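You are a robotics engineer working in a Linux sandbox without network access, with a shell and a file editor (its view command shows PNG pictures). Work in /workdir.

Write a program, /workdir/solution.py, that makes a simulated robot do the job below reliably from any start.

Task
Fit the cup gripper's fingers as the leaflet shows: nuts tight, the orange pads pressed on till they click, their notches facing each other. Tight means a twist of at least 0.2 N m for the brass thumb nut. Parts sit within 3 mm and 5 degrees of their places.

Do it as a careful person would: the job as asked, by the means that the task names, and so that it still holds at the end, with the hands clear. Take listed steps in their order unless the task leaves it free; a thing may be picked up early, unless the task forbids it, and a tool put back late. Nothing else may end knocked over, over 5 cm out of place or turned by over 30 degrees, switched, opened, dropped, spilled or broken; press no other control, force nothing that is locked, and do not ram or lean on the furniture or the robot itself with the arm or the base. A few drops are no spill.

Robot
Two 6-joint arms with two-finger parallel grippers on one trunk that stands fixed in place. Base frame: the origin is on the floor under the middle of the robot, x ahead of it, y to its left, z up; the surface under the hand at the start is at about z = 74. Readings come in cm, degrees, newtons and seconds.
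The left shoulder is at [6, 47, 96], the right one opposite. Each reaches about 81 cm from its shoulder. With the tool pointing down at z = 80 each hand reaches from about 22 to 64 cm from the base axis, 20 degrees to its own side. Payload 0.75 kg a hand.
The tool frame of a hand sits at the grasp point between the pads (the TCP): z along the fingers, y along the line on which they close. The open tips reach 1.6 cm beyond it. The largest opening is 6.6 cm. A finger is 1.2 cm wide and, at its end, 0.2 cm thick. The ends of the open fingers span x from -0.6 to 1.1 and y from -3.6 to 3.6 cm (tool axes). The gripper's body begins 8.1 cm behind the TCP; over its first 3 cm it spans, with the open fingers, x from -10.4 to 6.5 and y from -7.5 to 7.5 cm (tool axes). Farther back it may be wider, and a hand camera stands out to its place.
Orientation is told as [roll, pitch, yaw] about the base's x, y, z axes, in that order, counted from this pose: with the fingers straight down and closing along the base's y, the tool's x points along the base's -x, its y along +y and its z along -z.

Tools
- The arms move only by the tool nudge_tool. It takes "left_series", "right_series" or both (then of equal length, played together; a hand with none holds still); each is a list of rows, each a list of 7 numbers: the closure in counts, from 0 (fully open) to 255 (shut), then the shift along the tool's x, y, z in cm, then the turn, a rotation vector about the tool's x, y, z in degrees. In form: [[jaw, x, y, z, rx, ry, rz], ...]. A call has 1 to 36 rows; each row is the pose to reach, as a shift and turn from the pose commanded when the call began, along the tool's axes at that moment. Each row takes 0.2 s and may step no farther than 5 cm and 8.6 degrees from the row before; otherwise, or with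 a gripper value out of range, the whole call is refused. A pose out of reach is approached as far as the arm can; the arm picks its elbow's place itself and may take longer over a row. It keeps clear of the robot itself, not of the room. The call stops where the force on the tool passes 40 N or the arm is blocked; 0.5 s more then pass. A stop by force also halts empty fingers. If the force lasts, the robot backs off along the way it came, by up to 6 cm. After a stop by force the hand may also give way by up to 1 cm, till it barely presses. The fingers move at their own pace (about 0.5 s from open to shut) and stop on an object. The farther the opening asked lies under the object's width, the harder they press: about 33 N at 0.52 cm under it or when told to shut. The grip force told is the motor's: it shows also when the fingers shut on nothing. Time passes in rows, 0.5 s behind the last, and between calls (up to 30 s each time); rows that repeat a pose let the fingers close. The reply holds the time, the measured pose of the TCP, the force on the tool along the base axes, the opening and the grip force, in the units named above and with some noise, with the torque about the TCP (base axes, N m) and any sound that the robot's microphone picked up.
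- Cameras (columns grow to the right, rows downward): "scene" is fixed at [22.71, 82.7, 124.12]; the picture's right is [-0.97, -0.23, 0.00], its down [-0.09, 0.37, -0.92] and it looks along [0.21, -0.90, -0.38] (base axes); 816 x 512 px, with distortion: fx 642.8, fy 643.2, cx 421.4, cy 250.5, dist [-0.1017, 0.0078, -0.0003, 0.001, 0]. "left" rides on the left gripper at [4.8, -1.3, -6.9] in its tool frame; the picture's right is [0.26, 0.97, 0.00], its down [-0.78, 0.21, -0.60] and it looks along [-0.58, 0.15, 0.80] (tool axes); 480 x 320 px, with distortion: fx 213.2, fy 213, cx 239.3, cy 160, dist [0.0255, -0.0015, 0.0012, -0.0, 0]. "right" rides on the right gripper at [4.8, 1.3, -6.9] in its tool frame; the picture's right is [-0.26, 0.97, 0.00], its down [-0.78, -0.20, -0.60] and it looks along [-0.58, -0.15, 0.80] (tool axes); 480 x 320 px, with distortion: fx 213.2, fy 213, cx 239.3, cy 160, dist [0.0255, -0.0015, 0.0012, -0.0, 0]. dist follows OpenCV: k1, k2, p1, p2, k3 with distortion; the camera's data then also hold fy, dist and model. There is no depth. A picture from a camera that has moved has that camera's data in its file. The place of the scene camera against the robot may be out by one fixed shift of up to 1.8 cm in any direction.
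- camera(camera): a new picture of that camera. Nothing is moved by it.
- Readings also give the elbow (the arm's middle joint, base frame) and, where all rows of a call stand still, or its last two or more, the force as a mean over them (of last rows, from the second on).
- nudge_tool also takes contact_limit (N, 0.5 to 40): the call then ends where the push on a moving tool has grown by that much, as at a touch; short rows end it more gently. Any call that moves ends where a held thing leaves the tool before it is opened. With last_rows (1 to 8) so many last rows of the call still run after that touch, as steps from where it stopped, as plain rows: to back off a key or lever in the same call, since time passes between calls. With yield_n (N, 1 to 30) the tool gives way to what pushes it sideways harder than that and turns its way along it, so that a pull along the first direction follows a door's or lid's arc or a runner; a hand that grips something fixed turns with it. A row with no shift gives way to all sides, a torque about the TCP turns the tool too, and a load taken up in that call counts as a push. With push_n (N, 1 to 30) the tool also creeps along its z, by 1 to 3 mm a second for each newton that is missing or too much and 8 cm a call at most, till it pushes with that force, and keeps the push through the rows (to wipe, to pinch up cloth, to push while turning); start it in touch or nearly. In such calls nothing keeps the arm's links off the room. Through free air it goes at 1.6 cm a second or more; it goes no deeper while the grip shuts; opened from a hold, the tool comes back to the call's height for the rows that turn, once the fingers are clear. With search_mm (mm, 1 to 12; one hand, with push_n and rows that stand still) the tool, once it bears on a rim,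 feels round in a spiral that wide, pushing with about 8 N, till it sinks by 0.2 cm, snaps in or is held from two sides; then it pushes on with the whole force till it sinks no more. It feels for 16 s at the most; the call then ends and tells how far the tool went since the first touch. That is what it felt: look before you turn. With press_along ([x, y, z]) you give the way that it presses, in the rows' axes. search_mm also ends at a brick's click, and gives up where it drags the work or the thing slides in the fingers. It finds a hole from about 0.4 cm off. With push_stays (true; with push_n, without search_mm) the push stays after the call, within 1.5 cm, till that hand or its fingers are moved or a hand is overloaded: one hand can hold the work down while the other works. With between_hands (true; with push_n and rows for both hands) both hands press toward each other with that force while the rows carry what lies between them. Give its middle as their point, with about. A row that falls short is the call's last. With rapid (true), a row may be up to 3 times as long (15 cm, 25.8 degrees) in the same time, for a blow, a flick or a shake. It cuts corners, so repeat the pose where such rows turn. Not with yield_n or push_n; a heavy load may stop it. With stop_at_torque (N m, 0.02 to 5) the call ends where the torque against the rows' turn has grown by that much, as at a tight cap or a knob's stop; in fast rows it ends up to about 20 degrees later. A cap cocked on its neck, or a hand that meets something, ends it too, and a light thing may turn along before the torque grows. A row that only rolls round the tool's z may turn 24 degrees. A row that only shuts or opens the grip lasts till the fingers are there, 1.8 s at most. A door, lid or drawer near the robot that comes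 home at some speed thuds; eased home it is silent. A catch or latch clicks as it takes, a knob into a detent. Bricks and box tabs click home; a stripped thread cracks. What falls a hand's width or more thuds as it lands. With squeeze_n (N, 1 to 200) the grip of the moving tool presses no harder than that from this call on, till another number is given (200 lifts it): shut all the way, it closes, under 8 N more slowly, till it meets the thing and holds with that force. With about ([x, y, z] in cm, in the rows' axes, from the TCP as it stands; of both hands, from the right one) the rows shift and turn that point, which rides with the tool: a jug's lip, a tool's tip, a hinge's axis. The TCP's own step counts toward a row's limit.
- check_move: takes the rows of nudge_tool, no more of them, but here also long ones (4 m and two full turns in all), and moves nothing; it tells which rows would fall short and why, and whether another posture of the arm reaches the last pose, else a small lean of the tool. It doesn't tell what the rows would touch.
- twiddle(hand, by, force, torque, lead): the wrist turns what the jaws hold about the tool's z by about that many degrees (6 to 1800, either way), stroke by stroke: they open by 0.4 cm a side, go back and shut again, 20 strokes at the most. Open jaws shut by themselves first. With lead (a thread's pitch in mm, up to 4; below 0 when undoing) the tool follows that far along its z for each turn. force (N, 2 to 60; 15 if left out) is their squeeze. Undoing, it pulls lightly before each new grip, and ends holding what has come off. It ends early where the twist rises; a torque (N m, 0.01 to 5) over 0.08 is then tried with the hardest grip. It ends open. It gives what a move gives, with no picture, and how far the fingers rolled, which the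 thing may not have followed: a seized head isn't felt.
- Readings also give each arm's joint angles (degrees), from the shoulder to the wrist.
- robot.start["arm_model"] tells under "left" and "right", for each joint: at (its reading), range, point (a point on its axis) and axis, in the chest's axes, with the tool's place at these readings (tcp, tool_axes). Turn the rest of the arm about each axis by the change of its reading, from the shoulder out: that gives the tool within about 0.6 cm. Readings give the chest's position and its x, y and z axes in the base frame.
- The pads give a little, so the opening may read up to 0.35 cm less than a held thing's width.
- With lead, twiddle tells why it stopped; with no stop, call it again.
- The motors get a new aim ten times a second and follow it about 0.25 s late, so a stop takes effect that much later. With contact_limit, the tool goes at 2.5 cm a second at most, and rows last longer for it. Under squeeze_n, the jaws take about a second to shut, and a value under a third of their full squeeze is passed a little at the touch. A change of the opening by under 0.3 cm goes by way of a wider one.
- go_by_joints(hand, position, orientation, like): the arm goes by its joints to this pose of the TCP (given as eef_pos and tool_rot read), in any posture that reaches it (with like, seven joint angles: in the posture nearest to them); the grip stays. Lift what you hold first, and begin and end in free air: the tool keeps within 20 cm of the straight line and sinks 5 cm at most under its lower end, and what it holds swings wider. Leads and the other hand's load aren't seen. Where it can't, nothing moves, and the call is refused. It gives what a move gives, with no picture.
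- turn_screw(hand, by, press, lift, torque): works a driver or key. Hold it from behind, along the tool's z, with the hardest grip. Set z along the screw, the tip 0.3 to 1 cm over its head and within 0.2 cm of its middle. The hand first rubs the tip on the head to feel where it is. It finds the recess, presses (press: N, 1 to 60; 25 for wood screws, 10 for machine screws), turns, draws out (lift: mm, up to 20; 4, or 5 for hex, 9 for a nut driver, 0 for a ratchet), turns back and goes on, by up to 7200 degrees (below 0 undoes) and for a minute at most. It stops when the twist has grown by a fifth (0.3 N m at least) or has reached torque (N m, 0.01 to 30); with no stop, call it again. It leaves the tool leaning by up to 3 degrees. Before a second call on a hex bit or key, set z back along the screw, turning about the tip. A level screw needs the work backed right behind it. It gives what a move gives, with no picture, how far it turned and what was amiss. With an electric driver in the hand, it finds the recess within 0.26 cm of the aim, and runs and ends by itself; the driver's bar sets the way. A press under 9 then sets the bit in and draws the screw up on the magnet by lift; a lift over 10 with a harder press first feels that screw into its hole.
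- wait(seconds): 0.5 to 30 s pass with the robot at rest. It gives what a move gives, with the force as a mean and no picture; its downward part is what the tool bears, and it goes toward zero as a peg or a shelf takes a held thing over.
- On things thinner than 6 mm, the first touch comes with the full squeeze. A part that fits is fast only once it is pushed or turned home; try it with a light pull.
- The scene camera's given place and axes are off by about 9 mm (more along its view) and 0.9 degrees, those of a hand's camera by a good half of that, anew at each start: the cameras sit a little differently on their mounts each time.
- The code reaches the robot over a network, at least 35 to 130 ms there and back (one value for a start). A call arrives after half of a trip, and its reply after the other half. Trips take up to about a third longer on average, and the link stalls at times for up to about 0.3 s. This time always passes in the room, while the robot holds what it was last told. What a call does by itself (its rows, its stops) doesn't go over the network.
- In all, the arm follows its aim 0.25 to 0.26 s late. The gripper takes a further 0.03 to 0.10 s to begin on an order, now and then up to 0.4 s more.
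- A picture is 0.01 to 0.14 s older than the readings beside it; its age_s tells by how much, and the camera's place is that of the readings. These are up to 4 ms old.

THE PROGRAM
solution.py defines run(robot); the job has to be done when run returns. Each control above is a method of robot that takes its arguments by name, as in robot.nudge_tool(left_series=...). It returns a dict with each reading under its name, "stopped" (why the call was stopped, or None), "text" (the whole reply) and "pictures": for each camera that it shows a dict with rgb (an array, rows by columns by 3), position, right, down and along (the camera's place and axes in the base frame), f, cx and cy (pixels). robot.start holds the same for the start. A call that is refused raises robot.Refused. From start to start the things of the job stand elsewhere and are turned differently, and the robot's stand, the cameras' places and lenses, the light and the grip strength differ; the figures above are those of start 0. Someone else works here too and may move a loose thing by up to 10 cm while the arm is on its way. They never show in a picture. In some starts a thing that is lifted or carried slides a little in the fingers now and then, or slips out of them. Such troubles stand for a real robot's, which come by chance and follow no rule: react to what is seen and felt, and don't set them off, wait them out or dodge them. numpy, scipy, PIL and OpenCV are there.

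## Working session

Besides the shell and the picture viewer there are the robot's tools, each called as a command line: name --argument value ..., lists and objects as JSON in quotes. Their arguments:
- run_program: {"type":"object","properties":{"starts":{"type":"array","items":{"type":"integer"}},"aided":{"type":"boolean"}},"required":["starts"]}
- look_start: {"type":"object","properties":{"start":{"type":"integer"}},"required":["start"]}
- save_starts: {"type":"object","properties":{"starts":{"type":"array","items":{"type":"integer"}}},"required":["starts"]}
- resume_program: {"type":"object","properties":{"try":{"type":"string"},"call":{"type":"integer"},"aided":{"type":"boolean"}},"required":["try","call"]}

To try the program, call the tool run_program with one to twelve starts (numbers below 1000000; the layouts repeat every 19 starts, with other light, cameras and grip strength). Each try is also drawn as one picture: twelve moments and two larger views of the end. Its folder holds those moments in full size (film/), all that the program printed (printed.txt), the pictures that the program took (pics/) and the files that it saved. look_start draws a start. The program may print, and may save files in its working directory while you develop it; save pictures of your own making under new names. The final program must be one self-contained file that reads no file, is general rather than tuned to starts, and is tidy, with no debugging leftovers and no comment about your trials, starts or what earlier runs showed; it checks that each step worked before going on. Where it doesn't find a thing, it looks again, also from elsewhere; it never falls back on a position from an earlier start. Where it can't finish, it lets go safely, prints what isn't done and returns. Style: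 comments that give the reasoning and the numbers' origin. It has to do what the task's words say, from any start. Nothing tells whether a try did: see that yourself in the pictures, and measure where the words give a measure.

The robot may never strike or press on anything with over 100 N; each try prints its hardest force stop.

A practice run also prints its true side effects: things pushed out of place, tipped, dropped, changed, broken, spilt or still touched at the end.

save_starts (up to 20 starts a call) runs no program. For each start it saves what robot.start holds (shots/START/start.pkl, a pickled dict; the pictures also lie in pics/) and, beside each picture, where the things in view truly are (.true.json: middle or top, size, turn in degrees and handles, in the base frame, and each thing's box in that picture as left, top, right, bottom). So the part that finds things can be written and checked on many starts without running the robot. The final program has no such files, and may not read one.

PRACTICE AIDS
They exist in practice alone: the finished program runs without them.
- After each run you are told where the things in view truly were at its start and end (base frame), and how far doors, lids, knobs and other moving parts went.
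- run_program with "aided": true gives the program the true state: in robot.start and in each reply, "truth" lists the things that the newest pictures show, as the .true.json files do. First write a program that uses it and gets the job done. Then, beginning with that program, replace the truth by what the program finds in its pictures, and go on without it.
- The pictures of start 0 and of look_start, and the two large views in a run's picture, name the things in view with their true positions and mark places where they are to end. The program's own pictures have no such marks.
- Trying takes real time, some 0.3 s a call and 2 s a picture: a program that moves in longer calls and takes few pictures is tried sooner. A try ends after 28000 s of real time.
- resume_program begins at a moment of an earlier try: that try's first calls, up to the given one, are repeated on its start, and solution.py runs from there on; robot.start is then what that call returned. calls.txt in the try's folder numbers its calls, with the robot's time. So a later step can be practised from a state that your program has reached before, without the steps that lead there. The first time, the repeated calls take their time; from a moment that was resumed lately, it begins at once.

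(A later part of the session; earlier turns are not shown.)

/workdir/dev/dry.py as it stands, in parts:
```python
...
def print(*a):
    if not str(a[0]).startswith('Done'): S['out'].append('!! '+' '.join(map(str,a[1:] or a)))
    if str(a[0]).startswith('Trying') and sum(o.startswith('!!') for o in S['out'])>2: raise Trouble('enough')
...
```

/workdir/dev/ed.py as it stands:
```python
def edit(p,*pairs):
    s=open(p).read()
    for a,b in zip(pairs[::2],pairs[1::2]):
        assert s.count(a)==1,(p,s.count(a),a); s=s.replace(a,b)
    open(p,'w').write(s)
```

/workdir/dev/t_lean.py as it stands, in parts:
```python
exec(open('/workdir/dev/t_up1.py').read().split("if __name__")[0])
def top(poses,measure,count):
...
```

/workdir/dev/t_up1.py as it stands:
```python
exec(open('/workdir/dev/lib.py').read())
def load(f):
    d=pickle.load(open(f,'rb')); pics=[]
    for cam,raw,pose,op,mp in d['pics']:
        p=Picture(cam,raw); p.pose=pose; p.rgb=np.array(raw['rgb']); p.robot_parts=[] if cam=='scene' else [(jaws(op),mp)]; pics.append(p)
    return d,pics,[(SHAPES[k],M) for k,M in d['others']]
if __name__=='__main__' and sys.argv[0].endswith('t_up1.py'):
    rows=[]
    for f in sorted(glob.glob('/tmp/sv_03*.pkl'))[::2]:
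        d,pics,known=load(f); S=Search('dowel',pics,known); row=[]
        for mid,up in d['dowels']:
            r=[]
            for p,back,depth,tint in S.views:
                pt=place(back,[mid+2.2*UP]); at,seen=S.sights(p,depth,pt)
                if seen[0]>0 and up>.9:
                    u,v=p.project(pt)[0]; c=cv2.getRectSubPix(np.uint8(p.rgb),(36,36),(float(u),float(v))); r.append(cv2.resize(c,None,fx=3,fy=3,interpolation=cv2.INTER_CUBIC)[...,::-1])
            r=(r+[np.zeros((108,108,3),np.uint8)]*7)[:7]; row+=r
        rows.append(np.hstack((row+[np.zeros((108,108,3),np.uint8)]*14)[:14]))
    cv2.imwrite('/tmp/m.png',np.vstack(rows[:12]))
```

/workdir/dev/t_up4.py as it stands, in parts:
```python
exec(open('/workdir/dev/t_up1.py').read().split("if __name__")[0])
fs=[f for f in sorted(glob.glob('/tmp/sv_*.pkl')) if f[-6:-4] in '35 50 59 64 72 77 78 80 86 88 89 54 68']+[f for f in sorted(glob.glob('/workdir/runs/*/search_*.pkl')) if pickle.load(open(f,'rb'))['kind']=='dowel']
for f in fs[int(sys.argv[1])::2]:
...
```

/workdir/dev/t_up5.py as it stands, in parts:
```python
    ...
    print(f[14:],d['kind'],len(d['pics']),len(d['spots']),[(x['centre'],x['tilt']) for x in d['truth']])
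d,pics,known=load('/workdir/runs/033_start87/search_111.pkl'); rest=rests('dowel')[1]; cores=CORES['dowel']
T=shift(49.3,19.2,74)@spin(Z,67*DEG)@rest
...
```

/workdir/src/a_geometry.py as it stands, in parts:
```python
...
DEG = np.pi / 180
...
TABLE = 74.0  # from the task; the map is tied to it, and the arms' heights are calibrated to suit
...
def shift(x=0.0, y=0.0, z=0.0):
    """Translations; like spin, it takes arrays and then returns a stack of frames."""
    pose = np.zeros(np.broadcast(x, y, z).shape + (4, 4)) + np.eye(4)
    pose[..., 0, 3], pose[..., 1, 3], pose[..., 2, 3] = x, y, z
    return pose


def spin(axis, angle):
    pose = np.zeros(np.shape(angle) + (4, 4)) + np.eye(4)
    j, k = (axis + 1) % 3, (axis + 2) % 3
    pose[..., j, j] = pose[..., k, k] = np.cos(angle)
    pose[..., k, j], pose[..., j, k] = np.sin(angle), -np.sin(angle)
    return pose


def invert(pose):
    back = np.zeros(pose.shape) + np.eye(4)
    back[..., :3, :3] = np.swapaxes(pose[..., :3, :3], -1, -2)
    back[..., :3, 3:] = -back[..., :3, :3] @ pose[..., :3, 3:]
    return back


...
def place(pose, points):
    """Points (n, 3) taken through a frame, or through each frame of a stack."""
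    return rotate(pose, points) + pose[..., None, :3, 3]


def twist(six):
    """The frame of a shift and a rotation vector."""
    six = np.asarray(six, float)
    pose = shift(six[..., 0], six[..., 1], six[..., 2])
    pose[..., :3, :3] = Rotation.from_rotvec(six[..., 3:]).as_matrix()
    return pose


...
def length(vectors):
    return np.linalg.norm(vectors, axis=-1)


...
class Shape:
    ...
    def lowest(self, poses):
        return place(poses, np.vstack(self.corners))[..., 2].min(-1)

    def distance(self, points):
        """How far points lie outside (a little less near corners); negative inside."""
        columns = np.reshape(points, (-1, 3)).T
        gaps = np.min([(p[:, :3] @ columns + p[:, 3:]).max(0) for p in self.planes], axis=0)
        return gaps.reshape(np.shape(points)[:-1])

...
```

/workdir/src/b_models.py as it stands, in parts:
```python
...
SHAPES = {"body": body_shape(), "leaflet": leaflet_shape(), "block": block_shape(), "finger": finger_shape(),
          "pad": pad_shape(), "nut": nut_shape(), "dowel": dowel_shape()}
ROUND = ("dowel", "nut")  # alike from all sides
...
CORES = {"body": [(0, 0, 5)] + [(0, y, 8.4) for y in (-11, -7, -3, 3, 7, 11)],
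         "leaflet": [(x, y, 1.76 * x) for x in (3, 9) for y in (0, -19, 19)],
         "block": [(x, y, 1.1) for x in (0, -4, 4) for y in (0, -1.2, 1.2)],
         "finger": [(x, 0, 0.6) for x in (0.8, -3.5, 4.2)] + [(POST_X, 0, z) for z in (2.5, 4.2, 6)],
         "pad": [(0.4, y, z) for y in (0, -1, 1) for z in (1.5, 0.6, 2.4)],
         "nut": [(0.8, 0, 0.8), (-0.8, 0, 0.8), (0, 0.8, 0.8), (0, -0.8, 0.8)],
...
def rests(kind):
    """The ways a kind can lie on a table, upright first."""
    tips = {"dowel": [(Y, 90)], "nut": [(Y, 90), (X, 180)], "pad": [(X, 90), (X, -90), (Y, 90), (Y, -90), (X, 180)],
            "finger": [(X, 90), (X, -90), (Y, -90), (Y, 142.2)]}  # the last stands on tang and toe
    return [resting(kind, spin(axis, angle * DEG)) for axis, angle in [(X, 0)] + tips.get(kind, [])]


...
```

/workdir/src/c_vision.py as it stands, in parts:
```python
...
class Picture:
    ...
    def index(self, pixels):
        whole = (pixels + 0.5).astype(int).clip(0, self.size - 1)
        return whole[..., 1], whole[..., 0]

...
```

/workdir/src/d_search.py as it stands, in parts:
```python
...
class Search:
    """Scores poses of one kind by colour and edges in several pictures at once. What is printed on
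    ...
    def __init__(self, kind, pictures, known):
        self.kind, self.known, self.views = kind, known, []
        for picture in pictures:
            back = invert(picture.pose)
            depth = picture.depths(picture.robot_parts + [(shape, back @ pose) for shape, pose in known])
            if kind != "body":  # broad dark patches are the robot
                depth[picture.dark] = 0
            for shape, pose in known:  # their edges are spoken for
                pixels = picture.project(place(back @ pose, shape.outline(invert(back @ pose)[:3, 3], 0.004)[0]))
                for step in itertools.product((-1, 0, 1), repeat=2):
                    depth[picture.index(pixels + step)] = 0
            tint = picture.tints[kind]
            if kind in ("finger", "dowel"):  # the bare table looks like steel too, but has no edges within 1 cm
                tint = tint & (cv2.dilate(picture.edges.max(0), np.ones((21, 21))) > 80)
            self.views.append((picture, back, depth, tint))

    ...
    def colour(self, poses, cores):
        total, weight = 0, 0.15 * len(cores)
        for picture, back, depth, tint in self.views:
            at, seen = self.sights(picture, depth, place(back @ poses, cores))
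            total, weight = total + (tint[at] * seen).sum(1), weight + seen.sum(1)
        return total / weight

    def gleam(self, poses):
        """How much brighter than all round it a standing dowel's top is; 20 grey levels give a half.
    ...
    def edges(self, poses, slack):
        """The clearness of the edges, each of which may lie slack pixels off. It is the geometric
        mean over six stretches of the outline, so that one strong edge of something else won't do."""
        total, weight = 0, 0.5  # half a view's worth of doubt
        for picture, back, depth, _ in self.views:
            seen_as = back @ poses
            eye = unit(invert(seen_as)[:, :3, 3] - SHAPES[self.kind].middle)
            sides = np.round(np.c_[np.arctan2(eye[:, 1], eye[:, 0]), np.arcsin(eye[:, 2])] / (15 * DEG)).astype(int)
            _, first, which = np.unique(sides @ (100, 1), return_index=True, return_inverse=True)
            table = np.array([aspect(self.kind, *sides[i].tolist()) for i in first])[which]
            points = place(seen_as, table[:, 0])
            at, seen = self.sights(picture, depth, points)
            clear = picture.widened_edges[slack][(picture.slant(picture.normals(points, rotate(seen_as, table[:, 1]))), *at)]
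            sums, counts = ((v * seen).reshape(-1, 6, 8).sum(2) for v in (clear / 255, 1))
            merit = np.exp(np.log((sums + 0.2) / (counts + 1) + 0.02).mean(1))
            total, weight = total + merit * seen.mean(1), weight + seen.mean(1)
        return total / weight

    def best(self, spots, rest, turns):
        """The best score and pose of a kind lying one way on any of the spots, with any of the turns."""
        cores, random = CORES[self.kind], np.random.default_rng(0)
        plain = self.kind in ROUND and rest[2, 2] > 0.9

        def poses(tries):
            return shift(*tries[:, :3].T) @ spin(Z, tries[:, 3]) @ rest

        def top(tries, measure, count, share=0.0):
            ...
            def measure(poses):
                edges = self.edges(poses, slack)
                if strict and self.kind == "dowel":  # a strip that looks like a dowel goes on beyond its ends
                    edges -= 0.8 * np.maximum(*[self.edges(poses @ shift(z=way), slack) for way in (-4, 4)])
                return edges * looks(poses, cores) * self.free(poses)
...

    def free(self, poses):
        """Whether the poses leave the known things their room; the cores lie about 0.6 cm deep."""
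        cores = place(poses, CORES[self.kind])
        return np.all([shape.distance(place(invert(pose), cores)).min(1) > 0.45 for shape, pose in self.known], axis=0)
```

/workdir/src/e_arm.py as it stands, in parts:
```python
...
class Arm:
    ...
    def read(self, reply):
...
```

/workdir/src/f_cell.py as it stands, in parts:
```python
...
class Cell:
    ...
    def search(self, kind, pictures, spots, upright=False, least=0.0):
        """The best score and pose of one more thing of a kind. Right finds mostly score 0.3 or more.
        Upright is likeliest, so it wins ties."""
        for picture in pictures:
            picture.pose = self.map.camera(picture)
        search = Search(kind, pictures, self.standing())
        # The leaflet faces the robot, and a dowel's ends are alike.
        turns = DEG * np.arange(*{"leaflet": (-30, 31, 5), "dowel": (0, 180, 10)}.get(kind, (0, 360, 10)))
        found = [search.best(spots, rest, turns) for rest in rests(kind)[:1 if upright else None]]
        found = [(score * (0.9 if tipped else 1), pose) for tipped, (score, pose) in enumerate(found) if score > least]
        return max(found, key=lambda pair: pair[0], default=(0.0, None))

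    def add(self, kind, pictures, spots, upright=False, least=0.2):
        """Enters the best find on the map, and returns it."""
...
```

```bash
cd /workdir; cp -r src dev/old/src_034; python3 - <<'E'
p='/workdir/src/d_search.py'; s=open(p).read()
a=s.index('    def best(self, spots, rest, turns):')
s=s[:a]+'''    def free(self, poses):
        """Whether the poses leave the table and the known things their room; the cores lie about 0.6 cm deep."""
        cores = place(poses, self.cores)
        return np.all([self.shape.lowest(poses) > TABLE - 0.3,
                       *[shape.distance(place(invert(pose), cores)).min(1) > 0.45 for shape, pose in self.known]], axis=0)

    def looks(self, poses, cores=None):
        """The share of the cores that have the right colour, and more for a standing dowel's top."""
        standing = self.kind == "dowel" and (poses[:, 2, 2] > 0.99).all()
        return self.colour(poses, self.cores[:cores]) + (1.5 * self.gleam(poses) if standing else 0)

    def merit(self, poses, slack, strict=True):
        edges = self.edges(poses, slack)
        if strict and self.kind == "dowel":  # a strip that looks like a dowel goes on beyond its ends
            edges -= 0.8 * np.maximum(*[self.edges(poses @ shift(z=way), slack) for way in (-4, 4)])
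        return edges * self.looks(poses) * self.free(poses)

    @staticmethod
    def top(poses, measure, *terms, count, share=0.0):
        """The best poses, as far as they have a share of the highest score, and that score."""
        scores = np.concatenate([measure(few, *terms) for few in np.array_split(poses, len(poses) // 2000 + 1)])
        order = np.argsort(-scores)[:count]
        return poses[order[scores[order] >= share * scores.max()] if share else order], scores.max()

    def polish(self, poses, freedom, tries, rounds):
        """Varies the best poses about their middles, ever less. Returns the best score and pose.
        A round gives the edges' slack, the step in cm and how many poses to keep."""
        poses, _ = self.top(poses, self.merit, 2, False, count=1500)
        poses, score = self.top(poses, self.merit, 2, count=tries // 40)
        for slack, step, count in (*rounds, (1, 0.3, 10), (1, 0.15, 10), (0, 0.15, 4), (0, 0.06, 1)):
            varied = np.resize(poses, (tries, 4, 4))
            middles = shift(*place(varied, [self.shape.middle])[:, 0].T)
            varied = middles @ twist(self.random.normal(0, step, (tries, 6)) * freedom) @ invert(middles) @ varied
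            poses, score = self.top(np.vstack([poses, varied]), self.merit, slack, count=count)
        return score, poses[0]

    def lying(self, spots, rest, turns):
        """The best score and pose of a kind lying one way on any of the spots, with any of the turns."""
        plain = self.kind in ROUND and rest[2, 2] > 0.9
        poses, score = self.top(shift(*spots.T) @ rest, self.looks, 1, count=4000, share=0.3 if plain else 0.5)
        if score < 0.3:
            return 0.0, None
        if not plain:
            poses = ((poses @ invert(rest))[:, None] @ spin(Z, turns) @ rest).reshape(-1, 4, 4)
            poses, _ = self.top(poses, self.looks, count=100000 // len(self.views), share=0.7)
        return self.polish(poses, (1, 1, 0, 0, 0, 0 if plain else 0.25), 1200, [])

    def leaning(self, spots):
        """The same for any turn at all, since what has fallen may lean on something."""
        spots = self.random.choice(spots, 150000)  # some 2 cm and 10 degrees apart, over a hand's span
        poses = twist(np.c_[spots, Rotation.random(len(spots), self.random).as_rotvec()]) @ shift(*-self.shape.middle)
        poses[:, 2, 3] += spots[:, 2] - self.shape.lowest(poses)
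        poses, _ = self.top(poses, self.looks, count=60000 // len(self.views))
        return self.polish(poses, (1, 1, 1, *[1 / self.shape.radius] * 3), 3000, [(2, 0.5, 60), (2, 0.3, 30)])
'''
open(p,'w').write(s)
exec(open('/workdir/dev/ed.py').read())
edit(p,'''        self.kind, self.known, self.views = kind, known, []
''','''        self.kind, self.shape, self.cores = kind, SHAPES[kind], CORES[kind]
        self.known, self.views, self.random = known, [], np.random.default_rng(0)
''','- SHAPES[self.kind].middle)','- self.shape.middle)')
edit('/workdir/src/f_cell.py','''        found = [search.best(spots, rest, turns) for rest in rests(kind)[:1 if upright else None]]
        found = [(score * (0.9 if tipped else 1), pose) for tipped, (score, pose) in enumerate(found) if score > least]
''','''        found = [search.lying(spots, rest, turns) for rest in rests(kind)[:1 if upright else None]]
        found = [(score * (0.9 if tipped else 1), pose) for tipped, (score, pose) in enumerate(found) if score > least]
        if not upright and all(score < 0.33 for score, _ in found):
            score, pose = search.leaning(spots)
            found += [(0.7 * score, pose)] * int(0.7 * score > least)  # with all its freedom, it scores more by chance
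''')
E
cat > dev/t_up6.py <<'E'
# all recorded searches: best of lying and leaning, against the truth
exec(open('/workdir/dev/t_up1.py').read().split("if __name__")[0])
seen=set(); fs=[]
for f in sorted(glob.glob('/workdir/runs/*/search_*.pkl')):
    d=pickle.load(open(f,'rb')); k=d['kind']
    if len(d['spots'])>5000 or not len(d['spots']): continue
    kn=[place(M,[SHAPES[k].middle])[0] for kk,M in d['others'] if kk==k]
    true=[(np.array(x['centre']),x['tilt']) for x in d['truth'] or [] if all(length(np.subtract(x['centre'],q))>1.5 for q in kn) and length((d['spots']-x['centre'])[:,:2]).min()<1]
    key=(f.split('/')[3],k,len(d['spots'])>1000,tuple(int(t[0][0]/3) for t in true))
    if key not in seen: seen.add(key); fs.append((f,true))
for f,true in fs[int(sys.argv[1])::2]:
    d,pics,known=load(f); k=d['kind']; t0=time.process_time(); S=Search(k,pics,known)
    r=[S.lying(d['spots'],rest,np.arange(0,180 if k=='dowel' else 360,10)*DEG) for rest in rests(k)]; b=max(((s*(.9 if i else 1),M) for i,(s,M) in enumerate(r)),key=lambda x:x[0])
    def tag(s,M):
        if M is None: return '-'
        t=np.degrees(np.arccos(M[2,2].clip(-1,1))); return '%.2f%s%.0f'%(s,'T' if any(length(place(M,[SHAPES[k].middle])[0]-m)<1.3 for m,u in true) else 'x',t)
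    o=tag(*b)
    if b[0]<.33: s,M=S.leaning(d['spots']); o+=' ~'+tag(.7*s,M)
    print(f.replace('/workdir/runs/0','')[:-4].replace('start','').replace('search_',''),k[0],len(pics),[u for m,u in true],o,'%.0fs'%(time.process_time()-t0),flush=True)
E
(timeout 560 python3 dev/t_up6.py 0 > /tmp/u0.txt 2>&1 & timeout 560 python3 dev/t_up6.py 1 > /tmp/u1.txt 2>&1; wait); sort -k2,2 -k1,1 /tmp/u0.txt /tmp/u1.txt | paste - - - - | cut -c1-200
```

```text
33_90/401 b 4 [] 0.69x0 1s	33_90/427 b 4 [] 0.16x0 ~0.16x102 7s	26_20/066 d 8 [90] 0.43T90 6s	26_20/073 d 3 [90] 0.46T90 2s
26_22/099 d 6 [90] 0.37T90 4s	26_22/102 d 1 [90] 0.33x0 ~0.27T76 4s	26_25/064 d 7 [] 0.16x90 ~0.13x90 13s	26_25/070 d 3 [] 0.14x0 ~0.11x62 6s
26_28/060 d 6 [90] 0.13x90 ~0.13x40 11s	26_28/068 d 4 [] 0.14x90 ~0.13x73 8s	26_32/536 d 4 [] 0.21x0 ~0.18x62 8s	26_32/544 d 4 [] 0.14x90 ~0.10x105 8s
26_32/665 d 4 [0] 0.41T0 2s	26_35/063 d 6 [] 0.13x0 ~0.11x126 11s	26_35/070 d 3 [] 0.14x90 ~0.13x119 7s	26_37/054 d 5 [90] 0.41T90 3s
26_37/064 d 4 [90] 0.39T90 2s	27_43/061 d 6 [0] 0.41T0 4s	27_43/069 d 4 [0] 0.44T0 2s	30_68/070 d 4 [90] 0.43T90 2s
30_68/079 d 4 [90] 0.36T90 2s	33_83/070 d 4 [0] 0.31T0 ~0.14T179 8s	33_83/153 d 6 [0] 0.64T0 4s	33_84/065 d 6 [90] 0.40T90 4s
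33_84/074 d 4 [90] 0.35T90 2s	33_86/059 d 4 [90] 0.15x90 ~0.14x87 8s	33_86/066 d 3 [90] 0.22x0 ~0.24T39 7s	33_86/096 d 6 [90] 0.38T90 4s
33_86/099 d 1 [90] 0.27T90 ~0.22T82 4s	33_87/063 d 5 [] 0.16x90 ~0.16x62 9s	33_87/089 d 4 [] 0.07x90 ~0.05x82 6s	33_88/099 d 5 [90] 0.36T90 3s
33_88/107 d 3 [90] 0.29T90 ~0.23T100 6s	33_89/060 d 5 [90] 0.44T90 3s	33_89/066 d 2 [90] 0.39T90 1s	33_90/069 d 6 [90] 0.41T90 4s
33_90/075 d 3 [90] 0.35T90 2s	33_91/057 d 5 [0] 0.33T0 3s	33_91/090 d 4 [] 0.12x90 ~0.12x87 8s	33_91/167 d 7 [90] 0.34T90 5s
33_91/174 d 3 [90] 0.36T90 2s	33_91/189 d 5 [] 0.20x0 ~0.11x103 9s	33_91/318 d 6 [90] 0.41T90 4s	33_91/328 d 4 [90] 0.38T90 2s
34_110/063 d 6 [] 0.19x0 ~0.12x120 12s	34_110/089 d 4 [] 0.11x90 ~0.10x89 6s	34_92/064 d 6 [90] 0.35T90 3s	34_92/073 d 4 [90] 0.42T90 2s
34_94/074 d 5 [0] 0.53T0 3s	34_94/084 d 4 [0] 0.57T0 2s	34_95/062 d 5 [90] 0.39T90 3s	34_95/072 d 4 [90] 0.38T90 2s
34_95/155 d 6 [90] 0.40T90 3s	34_95/163 d 4 [90] 0.38T90 2s	34_96/066 d 6 [90] 0.38T90 3s	34_96/076 d 4 [90] 0.34T90 2s
34_97/062 d 5 [90] 0.38T90 4s	34_97/072 d 4 [90] 0.37T90 2s	34_98/073 d 5 [0] 0.49T0 2s	34_98/084 d 4 [0] 0.55T0 2s
34_99/078 d 7 [0] 0.59T0 4s	34_99/090 d 4 [0] 0.45T0 2s	26_20/139 f 6 [0] 0.54T0 4s	26_20/148 f 4 [0] 0.56T0 2s
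26_24/185 f 4 [] 0.20x90 ~0.24x113 7s	26_24/216 f 4 [] 0.13x90 ~0.13x137 7s	26_24/281 f 2 [90] 0.42T90 1s	26_32/731 f 6 [] 0.28x90 ~0.16x140 8s
26_32/742 f 4 [90] 0.47T90 3s	26_35/209 f 5 [0] 0.56T0 6s	26_35/220 f 4 [0] 0.48T0 3s	26_35/524 f 4 [90] 0.47T90 4s
26_35/533 f 4 [90] 0.45T90 3s	26_37/173 f 4 [90] 0.57T90 5s	26_37/181 f 4 [90] 0.48T90 2s	33_83/111 f 4 [] 0.30x0 ~0.29x55 6s
33_83/115 f 2 [0] 0.21T0 ~0.20x2 4s	33_83/256 f 6 [0] 0.41T0 6s	33_84/165 f 4 [0] 0.49T0 6s	33_84/173 f 4 [0] 0.47T0 3s
33_85/131 f 5 [0] 0.48T0 2s	33_85/141 f 4 [0] 0.56T0 3s	33_88/208 f 5 [0] 0.57T0 3s	33_88/217 f 4 [0] 0.58T0 2s
33_89/185 f 6 [] 0.17x90 ~0.16x78 7s	33_89/216 f 4 [0] 0.54T0 2s	33_90/137 f 5 [0] 0.51T0 3s	33_90/146 f 3 [0] 0.53T0 2s
34_92/122 f 4 [0] 0.59T0 2s	34_92/130 f 4 [0] 0.53T0 2s	34_92/230 f 5 [0] 0.54T0 4s	34_92/241 f 4 [0] 0.51T0 3s
34_92/317 f 4 [0] 0.55T0 5s	34_92/327 f 4 [0] 0.50T0 2s	34_93/113 f 5 [49] 0.25x142 ~0.41T50 7s	34_93/125 f 4 [48] 0.22x142 ~0.36T49 5s
34_93/197 f 4 [] 0.13x90 ~0.11x131 5s	34_94/183 f 7 [90] 0.49T90 9s	34_94/191 f 4 [90] 0.48T90 2s	34_95/227 f 6 [19] 0.19x90 ~0.36T20 10s
34_95/235 f 6 [] 0.22x0 ~0.16x98 9s	34_95/243 f 4 [] 0.15x0 ~0.14x128 5s	34_95/281 f 4 [19] 0.21x142 ~0.30T20 6s	34_96/176 f 6 [] 0.31x90 ~0.18x74 9s
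34_96/185 f 4 [90] 0.39T90 4s	34_96/222 f 7 [] 0.21x90 ~0.14x17 9s	34_96/255 f 4 [90] 0.51T90 2s	34_97/164 f 6 [] 0.23x90 ~0.18x172 7s
34_97/197 f 4 [] 0.35x90 2s	34_98/222 f 5 [] 0.23x90 ~0.19x85 6s	34_98/237 f 3 [] 0.20x0 ~0.19x162 4s	34_98/284 f 4 [90] 0.47T90 2s
34_98/374 f 6 [90] 0.46T90 4s	34_99/189 f 6 [90] 0.47T90 4s	34_99/198 f 4 [90] 0.49T90 2s	26_20/222 n 5 [90] 0.39T0 2s
26_20/233 n 4 [90] 0.41T90 1s	26_20/331 n 6 [90] 0.43T0 2s	26_20/341 n 4 [90] 0.36T0 1s	26_22/298 n 5 [0] 0.47T0 2s
26_22/308 n 4 [0] 0.54T0 1s	26_22/433 n 5 [180] 0.55T0 2s	26_22/442 n 4 [180] 0.47T180 1s	26_24/354 n 5 [0] 0.63T0 1s
26_24/361 n 3 [0] 0.59T0 1s	26_24/533 n 6 [0] 0.61T0 2s	26_24/542 n 4 [0] 0.50T0 1s	26_32/514 n 5 [90] 0.34T0 1s
26_32/524 n 4 [90] 0.33T90 ~0.25T170 4s	26_37/290 n 4 [0] 0.64T0 1s	26_37/299 n 4 [0] 0.48T0 1s	26_37/386 n 6 [180] 0.44T180 2s
26_37/393 n 3 [180] 0.44T180 1s	27_43/496 n 6 [0] 0.53T0 2s	27_43/505 n 4 [0] 0.57T0 1s	27_54/181 n 4 [0] 0.56T0 1s
27_54/189 n 4 [0] 0.58T0 1s	28_47/366 n 4 [0] 0.54T0 1s	28_47/374 n 4 [0] 0.47T0 1s	28_47/409 n 5 [0] 0.60T0 1s
28_47/418 n 3 [0] 0.39T180 1s	32_75/191 n 4 [180] 0.53T0 1s	32_75/200 n 4 [180] 0.48T180 1s	32_75/321 n 4 [180] 0.58T0 1s
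32_75/330 n 4 [180] 0.49T180 1s	33_83/088 n 6 [0] 0.53T0 2s	33_83/098 n 4 [0] 0.33T0 1s	33_83/425 n 5 [0] 0.43T0 1s
33_83/435 n 4 [0] 0.54T0 1s	33_83/470 n 6 [] 0.00x0 ~0.12x116 6s	33_85/260 n 7 [0] 0.50T0 1s	33_85/269 n 4 [0] 0.52T0 1s
33_88/400 n 5 [0] 0.38T0 1s	33_88/411 n 4 [0] 0.60T0 1s	33_88/443 n 5 [180] 0.57T0 1s	33_88/453 n 4 [180] 0.50T180 1s
33_90/195 n 6 [0] 0.66T0 2s	33_90/206 n 4 [0] 0.55T0 1s	33_90/370 n 4 [] - ~0.00x43 3s	34_92/442 n 6 [] 0.00x0 ~0.06x118 4s
34_92/475 n 4 [90] 0.37T90 1s	34_94/364 n 5 [0] 0.60T0 1s	34_94/376 n 4 [0] 0.51T0 1s	34_94/431 n 6 [0] 0.58T0 2s
34_94/439 n 4 [0] 0.58T0 1s	34_96/388 n 4 [] - ~0.02x102 3s	34_96/437 n 5 [180] 0.57T0 1s	34_96/446 n 4 [180] 0.51T0 1s
34_98/480 n 6 [0] 0.53T0 1s	34_98/489 n 4 [0] 0.58T0 1s	34_99/321 n 6 [0] 0.54T0 1s	34_99/331 n 4 [0] 0.52T0 1s
34_99/365 n 6 [180] 0.54T0 2s	34_99/375 n 4 [180] 0.49T180 1s	26_22/128 p 6 [0] 0.53T0 4s	26_22/139 p 4 [0] 0.61T0 4s
26_22/188 p 4 [16] 0.40T90 3s	26_22/197 p 4 [16] 0.33T0 3s	26_24/314 p 6 [0] 0.60T0 4s	26_24/323 p 4 [0] 0.60T0 4s
26_28/202 p 6 [0] 0.59T0 5s	26_28/205 p 1 [0] 0.37T90 1s	26_32/218 p 4 [0] 0.55T0 3s	26_32/227 p 4 [0] 0.56T0 5s
26_37/575 p 5 [0] 0.59T0 3s	26_37/584 p 4 [0] 0.64T0 3s	27_55/465 p 4 [] 0.52x0 2s	27_55/474 p 4 [] 0.62x0 2s
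30_67/518 p 5 [0] 0.63T0 5s	30_67/527 p 4 [0] 0.62T0 4s	30_68/570 p 5 [0] 0.60T0 4s	30_68/580 p 4 [0] 0.60T0 4s
32_76/592 p 6 [0] 0.61T0 4s	32_76/601 p 4 [0] 0.51T0 3s	33_84/190 p 6 [0] 0.63T0 4s	33_84/201 p 4 [0] 0.62T0 4s
33_84/417 p 5 [0] 0.49T0 3s	33_84/426 p 4 [0] 0.59T0 4s	33_84/481 p 4 [180] 0.58T0 3s	33_84/489 p 4 [180] 0.59T0 5s
33_85/365 p 6 [] 0.03x90 ~0.12x129 9s	33_85/396 p 4 [] 0.48x0 2s	33_85/434 p 7 [180] 0.61T0 7s	33_85/442 p 4 [180] 0.61T0 5s
33_88/616 p 4 [90] 0.48T90 4s	33_88/625 p 4 [90] 0.52T90 4s	33_89/447 p 6 [90] 0.55T0 5s	33_89/457 p 4 [90] 0.49T0 4s
34_92/257 p 5 [0, 0] 0.57T0 5s	34_92/265 p 3 [0, 0] 0.56T0 4s	34_92/281 p 5 [0] 0.54T0 3s	34_92/290 p 4 [0] 0.58T0 4s
34_92/631 p 5 [90] 0.56T90 4s	34_92/641 p 4 [90] 0.55T90 3s	34_94/209 p 6 [0] 0.63T0 5s	34_94/219 p 4 [0] 0.63T0 3s
34_94/234 p 5 [] 0.58x0 3s	34_94/243 p 4 [0] 0.62T0 4s	34_94/522 p 5 [0] 0.60T0 4s	34_94/532 p 4 [0] 0.64T0 5s
34_95/300 p 6 [0] 0.63T0 5s	34_95/310 p 4 [0] 0.44T0 3s	34_98/299 p 5 [0, 0] 0.63T0 5s	34_98/309 p 4 [0] 0.61T0 3s
34_98/326 p 6 [0] 0.62T0 5s	34_98/335 p 4 [0] 0.60T0 3s	34_99/500 p 5 [90] 0.56T90 6s	34_99/507 p 3 [90] 0.51T90 4s
```

```bash
cd /workdir; ls; ls dev dev/old; wc -l src/*; cat dev/build.sh
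```

```text
__pycache__
dev
pics
runs
shots
solution.py
src
start0
dev:
audit.py
ba1.py
ba2.py
build.sh
carve.py
dim.json
dry.py
ed.py
err1.py
fit0.py
fits2.pkl
hand1.py
hooks.py
kin0.py
kin1.py
layouts.pkl
lib.py
load.py
mk_lay.py
mock.py
mont.py
none.py
old
play1.py
play2.py
play3.py
plot.py
replay.py
scat.py
sum.sh
t_body.py
t_body2.py
t_chroma.py
t_cover.py
t_dow.py
t_dow2.py
t_dow3.py
t_dump.py
t_edge.py
t_ekf.py
t_faces.py
t_find0.py
t_first.py
t_hand.py
t_hard.py
t_hard2.py
t_hard3.py
t_hard4.py
t_hard5.py
t_ins.py
t_leaf.py
t_lean.py
t_mem.py
t_nb.py
t_nut.py
t_over.py
t_plan.py
t_play.py
t_play2.py
t_play3.py
t_prof.py
t_replay.py
t_riv.py
t_riv2.py
t_search.py
t_shots.py
t_sock.py
t_tq.py
t_turns.py
t_up0.py
t_up1.py
t_up2.py
t_up3.py
t_up4.py
t_up5.py
t_up6.py
t_way.py
top.py
unused.py
vis0.py
x10.py
x11.py
x12.py
x5.py
x6.py
x7.py
x8.py
x9.py
zoom.py

dev/old:
hooks_v1.py
solution_031.py
src_024
src_026
src_028
src_030
src_031
src_033
src_034
x1.py
x2.py
x3.py
x4.py
x_survey.py
xbase.py
xlib.py
   205 src/a_geometry.py
   208 src/b_models.py
   427 src/c_vision.py
   133 src/d_search.py
   102 src/e_arm.py
   325 src/f_cell.py
   265 src/g_grips.py
   391 src/h_job.py
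  2056 total
#!/bin/bash
cd /workdir; cat src/*.py > solution.py; if [ -n "$1" ]; then cat dev/hooks.py "$@" >> solution.py; fi; python3 -m py_compile solution.py && wc -l solution.py
```

```bash
cd /workdir; cat src/d_search.py; diff -u dev/old/src_034/f_cell.py src/f_cell.py
```

```text
# ------------------------------------------------------------------------- searching in pictures

@functools.lru_cache(None)
def aspect(kind, bearing, elevation):
    """48 edge points and directions of a kind as seen from one side, given in steps of 15 degrees."""
    shape = SHAPES[kind]
    way = (spin(Z, bearing * 15 * DEG) @ spin(Y, -elevation * 15 * DEG))[:3, 0]
    points, directions, _ = shape.outline(shape.middle + way * (25 + 2 * shape.radius), shape.radius / 1500)
    chosen = np.linspace(0, len(points) - 1, 48).astype(int)
    return np.stack([points[chosen], directions[chosen]])


class Search:
    """Scores poses of one kind by colour and edges in several pictures at once. What is printed on
    the leaflet, or lines up by chance, fails in the views from other sides."""

    def __init__(self, kind, pictures, known):
        self.kind, self.shape, self.cores = kind, SHAPES[kind], CORES[kind]
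        self.known, self.views, self.random = known, [], np.random.default_rng(0)
        for picture in pictures:
            back = invert(picture.pose)
            depth = picture.depths(picture.robot_parts + [(shape, back @ pose) for shape, pose in known])
            if kind != "body":  # broad dark patches are the robot
                depth[picture.dark] = 0
            for shape, pose in known:  # their edges are spoken for
                pixels = picture.project(place(back @ pose, shape.outline(invert(back @ pose)[:3, 3], 0.004)[0]))
                for step in itertools.product((-1, 0, 1), repeat=2):
                    depth[picture.index(pixels + step)] = 0
            tint = picture.tints[kind]
            if kind in ("finger", "dowel"):  # the bare table looks like steel too, but has no edges within 1 cm
                tint = tint & (cv2.dilate(picture.edges.max(0), np.ones((21, 21))) > 80)
            self.views.append((picture, back, depth, tint))

    @staticmethod
    def sights(picture, depth, points):
        """Pixel indices of points, and their weights: none if hidden, less if small in the picture."""
        pixels = picture.project(points)
        at = picture.index(pixels)
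        seen = picture.contains(pixels) & (points[..., 2] > 1) & (points[..., 2] < depth[at])
        return at, seen * np.minimum(picture.focal[0] / 7 / np.maximum(points[..., 2], 1), 1)

    def colour(self, poses, cores):
        total, weight = 0, 0.15 * len(cores)
        for picture, back, depth, tint in self.views:
            at, seen = self.sights(picture, depth, place(back @ poses, cores))
            total, weight = total + (tint[at] * seen).sum(1), weight + seen.sum(1)
        return total / weight

    def gleam(self, poses):
        """How much brighter than all round it a standing dowel's top is; 20 grey levels give a half.
        Its chamfer always catches the light, while its sides mirror the table and hardly show."""
        tops = place(poses, [(0, 0, DOWEL_LENGTH - 0.1)])
        rings = np.vstack([circle(0, 0, 0, 0.3, 6), circle(0, 0, 0, 0.9, 12)])
        total, weight = 0, 1.5  # in a single view, any glint would do
        for picture, back, depth, _ in self.views:
            at, seen = self.sights(picture, depth, place(back, tops) + rings)
            grey, seen = picture.image[..., 0][at], seen[:, :6].mean(1)
            rise = np.maximum(grey[:, :6].max(1) - grey[:, 6:].max(1), 0)
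            total, weight = total + seen * rise / (rise + 20), weight + seen
        return total / weight

    def edges(self, poses, slack):
        """The clearness of the edges, each of which may lie slack pixels off. It is the geometric
        mean over six stretches of the outline, so that one strong edge of something else won't do."""
        total, weight = 0, 0.5  # half a view's worth of doubt
        for picture, back, depth, _ in self.views:
            seen_as = back @ poses
            eye = unit(invert(seen_as)[:, :3, 3] - self.shape.middle)
            sides = np.round(np.c_[np.arctan2(eye[:, 1], eye[:, 0]), np.arcsin(eye[:, 2])] / (15 * DEG)).astype(int)
            _, first, which = np.unique(sides @ (100, 1), return_index=True, return_inverse=True)
            table = np.array([aspect(self.kind, *sides[i].tolist()) for i in first])[which]
            points = place(seen_as, table[:, 0])
            at, seen = self.sights(picture, depth, points)
            clear = picture.widened_edges[slack][(picture.slant(picture.normals(points, rotate(seen_as, table[:, 1]))), *at)]
            sums, counts = ((v * seen).reshape(-1, 6, 8).sum(2) for v in (clear / 255, 1))
            merit = np.exp(np.log((sums + 0.2) / (counts + 1) + 0.02).mean(1))
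            total, weight = total + merit * seen.mean(1), weight + seen.mean(1)
        return total / weight

    def free(self, poses):
        """Whether the poses leave the table and the known things their room; the cores lie about 0.6 cm deep."""
        cores = place(poses, self.cores)
        return np.all([self.shape.lowest(poses) > TABLE - 0.3,
                       *[shape.distance(place(invert(pose), cores)).min(1) > 0.45 for shape, pose in self.known]], axis=0)

    def looks(self, poses, cores=None):
        """The share of the cores that have the right colour, and more for a standing dowel's top."""
        standing = self.kind == "dowel" and (poses[:, 2, 2] > 0.99).all()
        return self.colour(poses, self.cores[:cores]) + (1.5 * self.gleam(poses) if standing else 0)

    def merit(self, poses, slack, strict=True):
        edges = self.edges(poses, slack)
        if strict and self.kind == "dowel":  # a strip that looks like a dowel goes on beyond its ends
            edges -= 0.8 * np.maximum(*[self.edges(poses @ shift(z=way), slack) for way in (-4, 4)])
        return edges * self.looks(poses) * self.free(poses)

    @staticmethod
    def top(poses, measure, *terms, count, share=0.0):
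        """The best poses, as far as they have a share of the highest score, and that score."""
        scores = np.concatenate([measure(few, *terms) for few in np.array_split(poses, len(poses) // 2000 + 1)])
        order = np.argsort(-scores)[:count]
        return poses[order[scores[order] >= share * scores.max()] if share else order], scores.max()

    def polish(self, poses, freedom, tries, rounds):
        """Varies the best poses about their middles, ever less. Returns the best score and pose.
        A round gives the edges' slack, the step in cm and how many poses to keep."""
        poses, _ = self.top(poses, self.merit, 2, False, count=1500)
        poses, score = self.top(poses, self.merit, 2, count=tries // 40)
        for slack, step, count in (*rounds, (1, 0.3, 10), (1, 0.15, 10), (0, 0.15, 4), (0, 0.06, 1)):
            varied = np.resize(poses, (tries, 4, 4))
            middles = shift(*place(varied, [self.shape.middle])[:, 0].T)
            varied = middles @ twist(self.random.normal(0, step, (tries, 6)) * freedom) @ invert(middles) @ varied
            poses, score = self.top(np.vstack([poses, varied]), self.merit, slack, count=count)
        return score, poses[0]

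    def lying(self, spots, rest, turns):
        """The best score and pose of a kind lying one way on any of the spots, with any of the turns."""
        plain = self.kind in ROUND and rest[2, 2] > 0.9
        poses, score = self.top(shift(*spots.T) @ rest, self.looks, 1, count=4000, share=0.3 if plain else 0.5)
        if score < 0.3:
            return 0.0, None
        if not plain:
            poses = ((poses @ invert(rest))[:, None] @ spin(Z, turns) @ rest).reshape(-1, 4, 4)
            poses, _ = self.top(poses, self.looks, count=100000 // len(self.views), share=0.7)
        return self.polish(poses, (1, 1, 0, 0, 0, 0 if plain else 0.25), 1200, [])

    def leaning(self, spots):
        """The same for any turn at all, since what has fallen may lean on something."""
        spots = self.random.choice(spots, 150000)  # some 2 cm and 10 degrees apart, over a hand's span
        poses = twist(np.c_[spots, Rotation.random(len(spots), self.random).as_rotvec()]) @ shift(*-self.shape.middle)
        poses[:, 2, 3] += spots[:, 2] - self.shape.lowest(poses)
        poses, _ = self.top(poses, self.looks, count=60000 // len(self.views))
        return self.polish(poses, (1, 1, 1, *[1 / self.shape.radius] * 3), 3000, [(2, 0.5, 60), (2, 0.3, 30)])
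--- dev/old/src_034/f_cell.py	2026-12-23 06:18:16.944059667 +0000
+++ src/f_cell.py	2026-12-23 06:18:16.986640047 +0000
@@ -215,8 +215,11 @@
         search = Search(kind, pictures, self.standing())
         # The leaflet faces the robot, and a dowel's ends are alike.
         turns = DEG * np.arange(*{"leaflet": (-30, 31, 5), "dowel": (0, 180, 10)}.get(kind, (0, 360, 10)))
-        found = [search.best(spots, rest, turns) for rest in rests(kind)[:1 if upright else None]]
+        found = [search.lying(spots, rest, turns) for rest in rests(kind)[:1 if upright else None]]
         found = [(score * (0.9 if tipped else 1), pose) for tipped, (score, pose) in enumerate(found) if score > least]
+        if not upright and all(score < 0.33 for score, _ in found):
+            score, pose = search.leaning(spots)
+            found += [(0.7 * score, pose)] * int(0.7 * score > least)  # with all its freedom, it scores more by chance
         return max(found, key=lambda pair: pair[0], default=(0.0, None))
 
     def add(self, kind, pictures, spots, upright=False, least=0.2):
```

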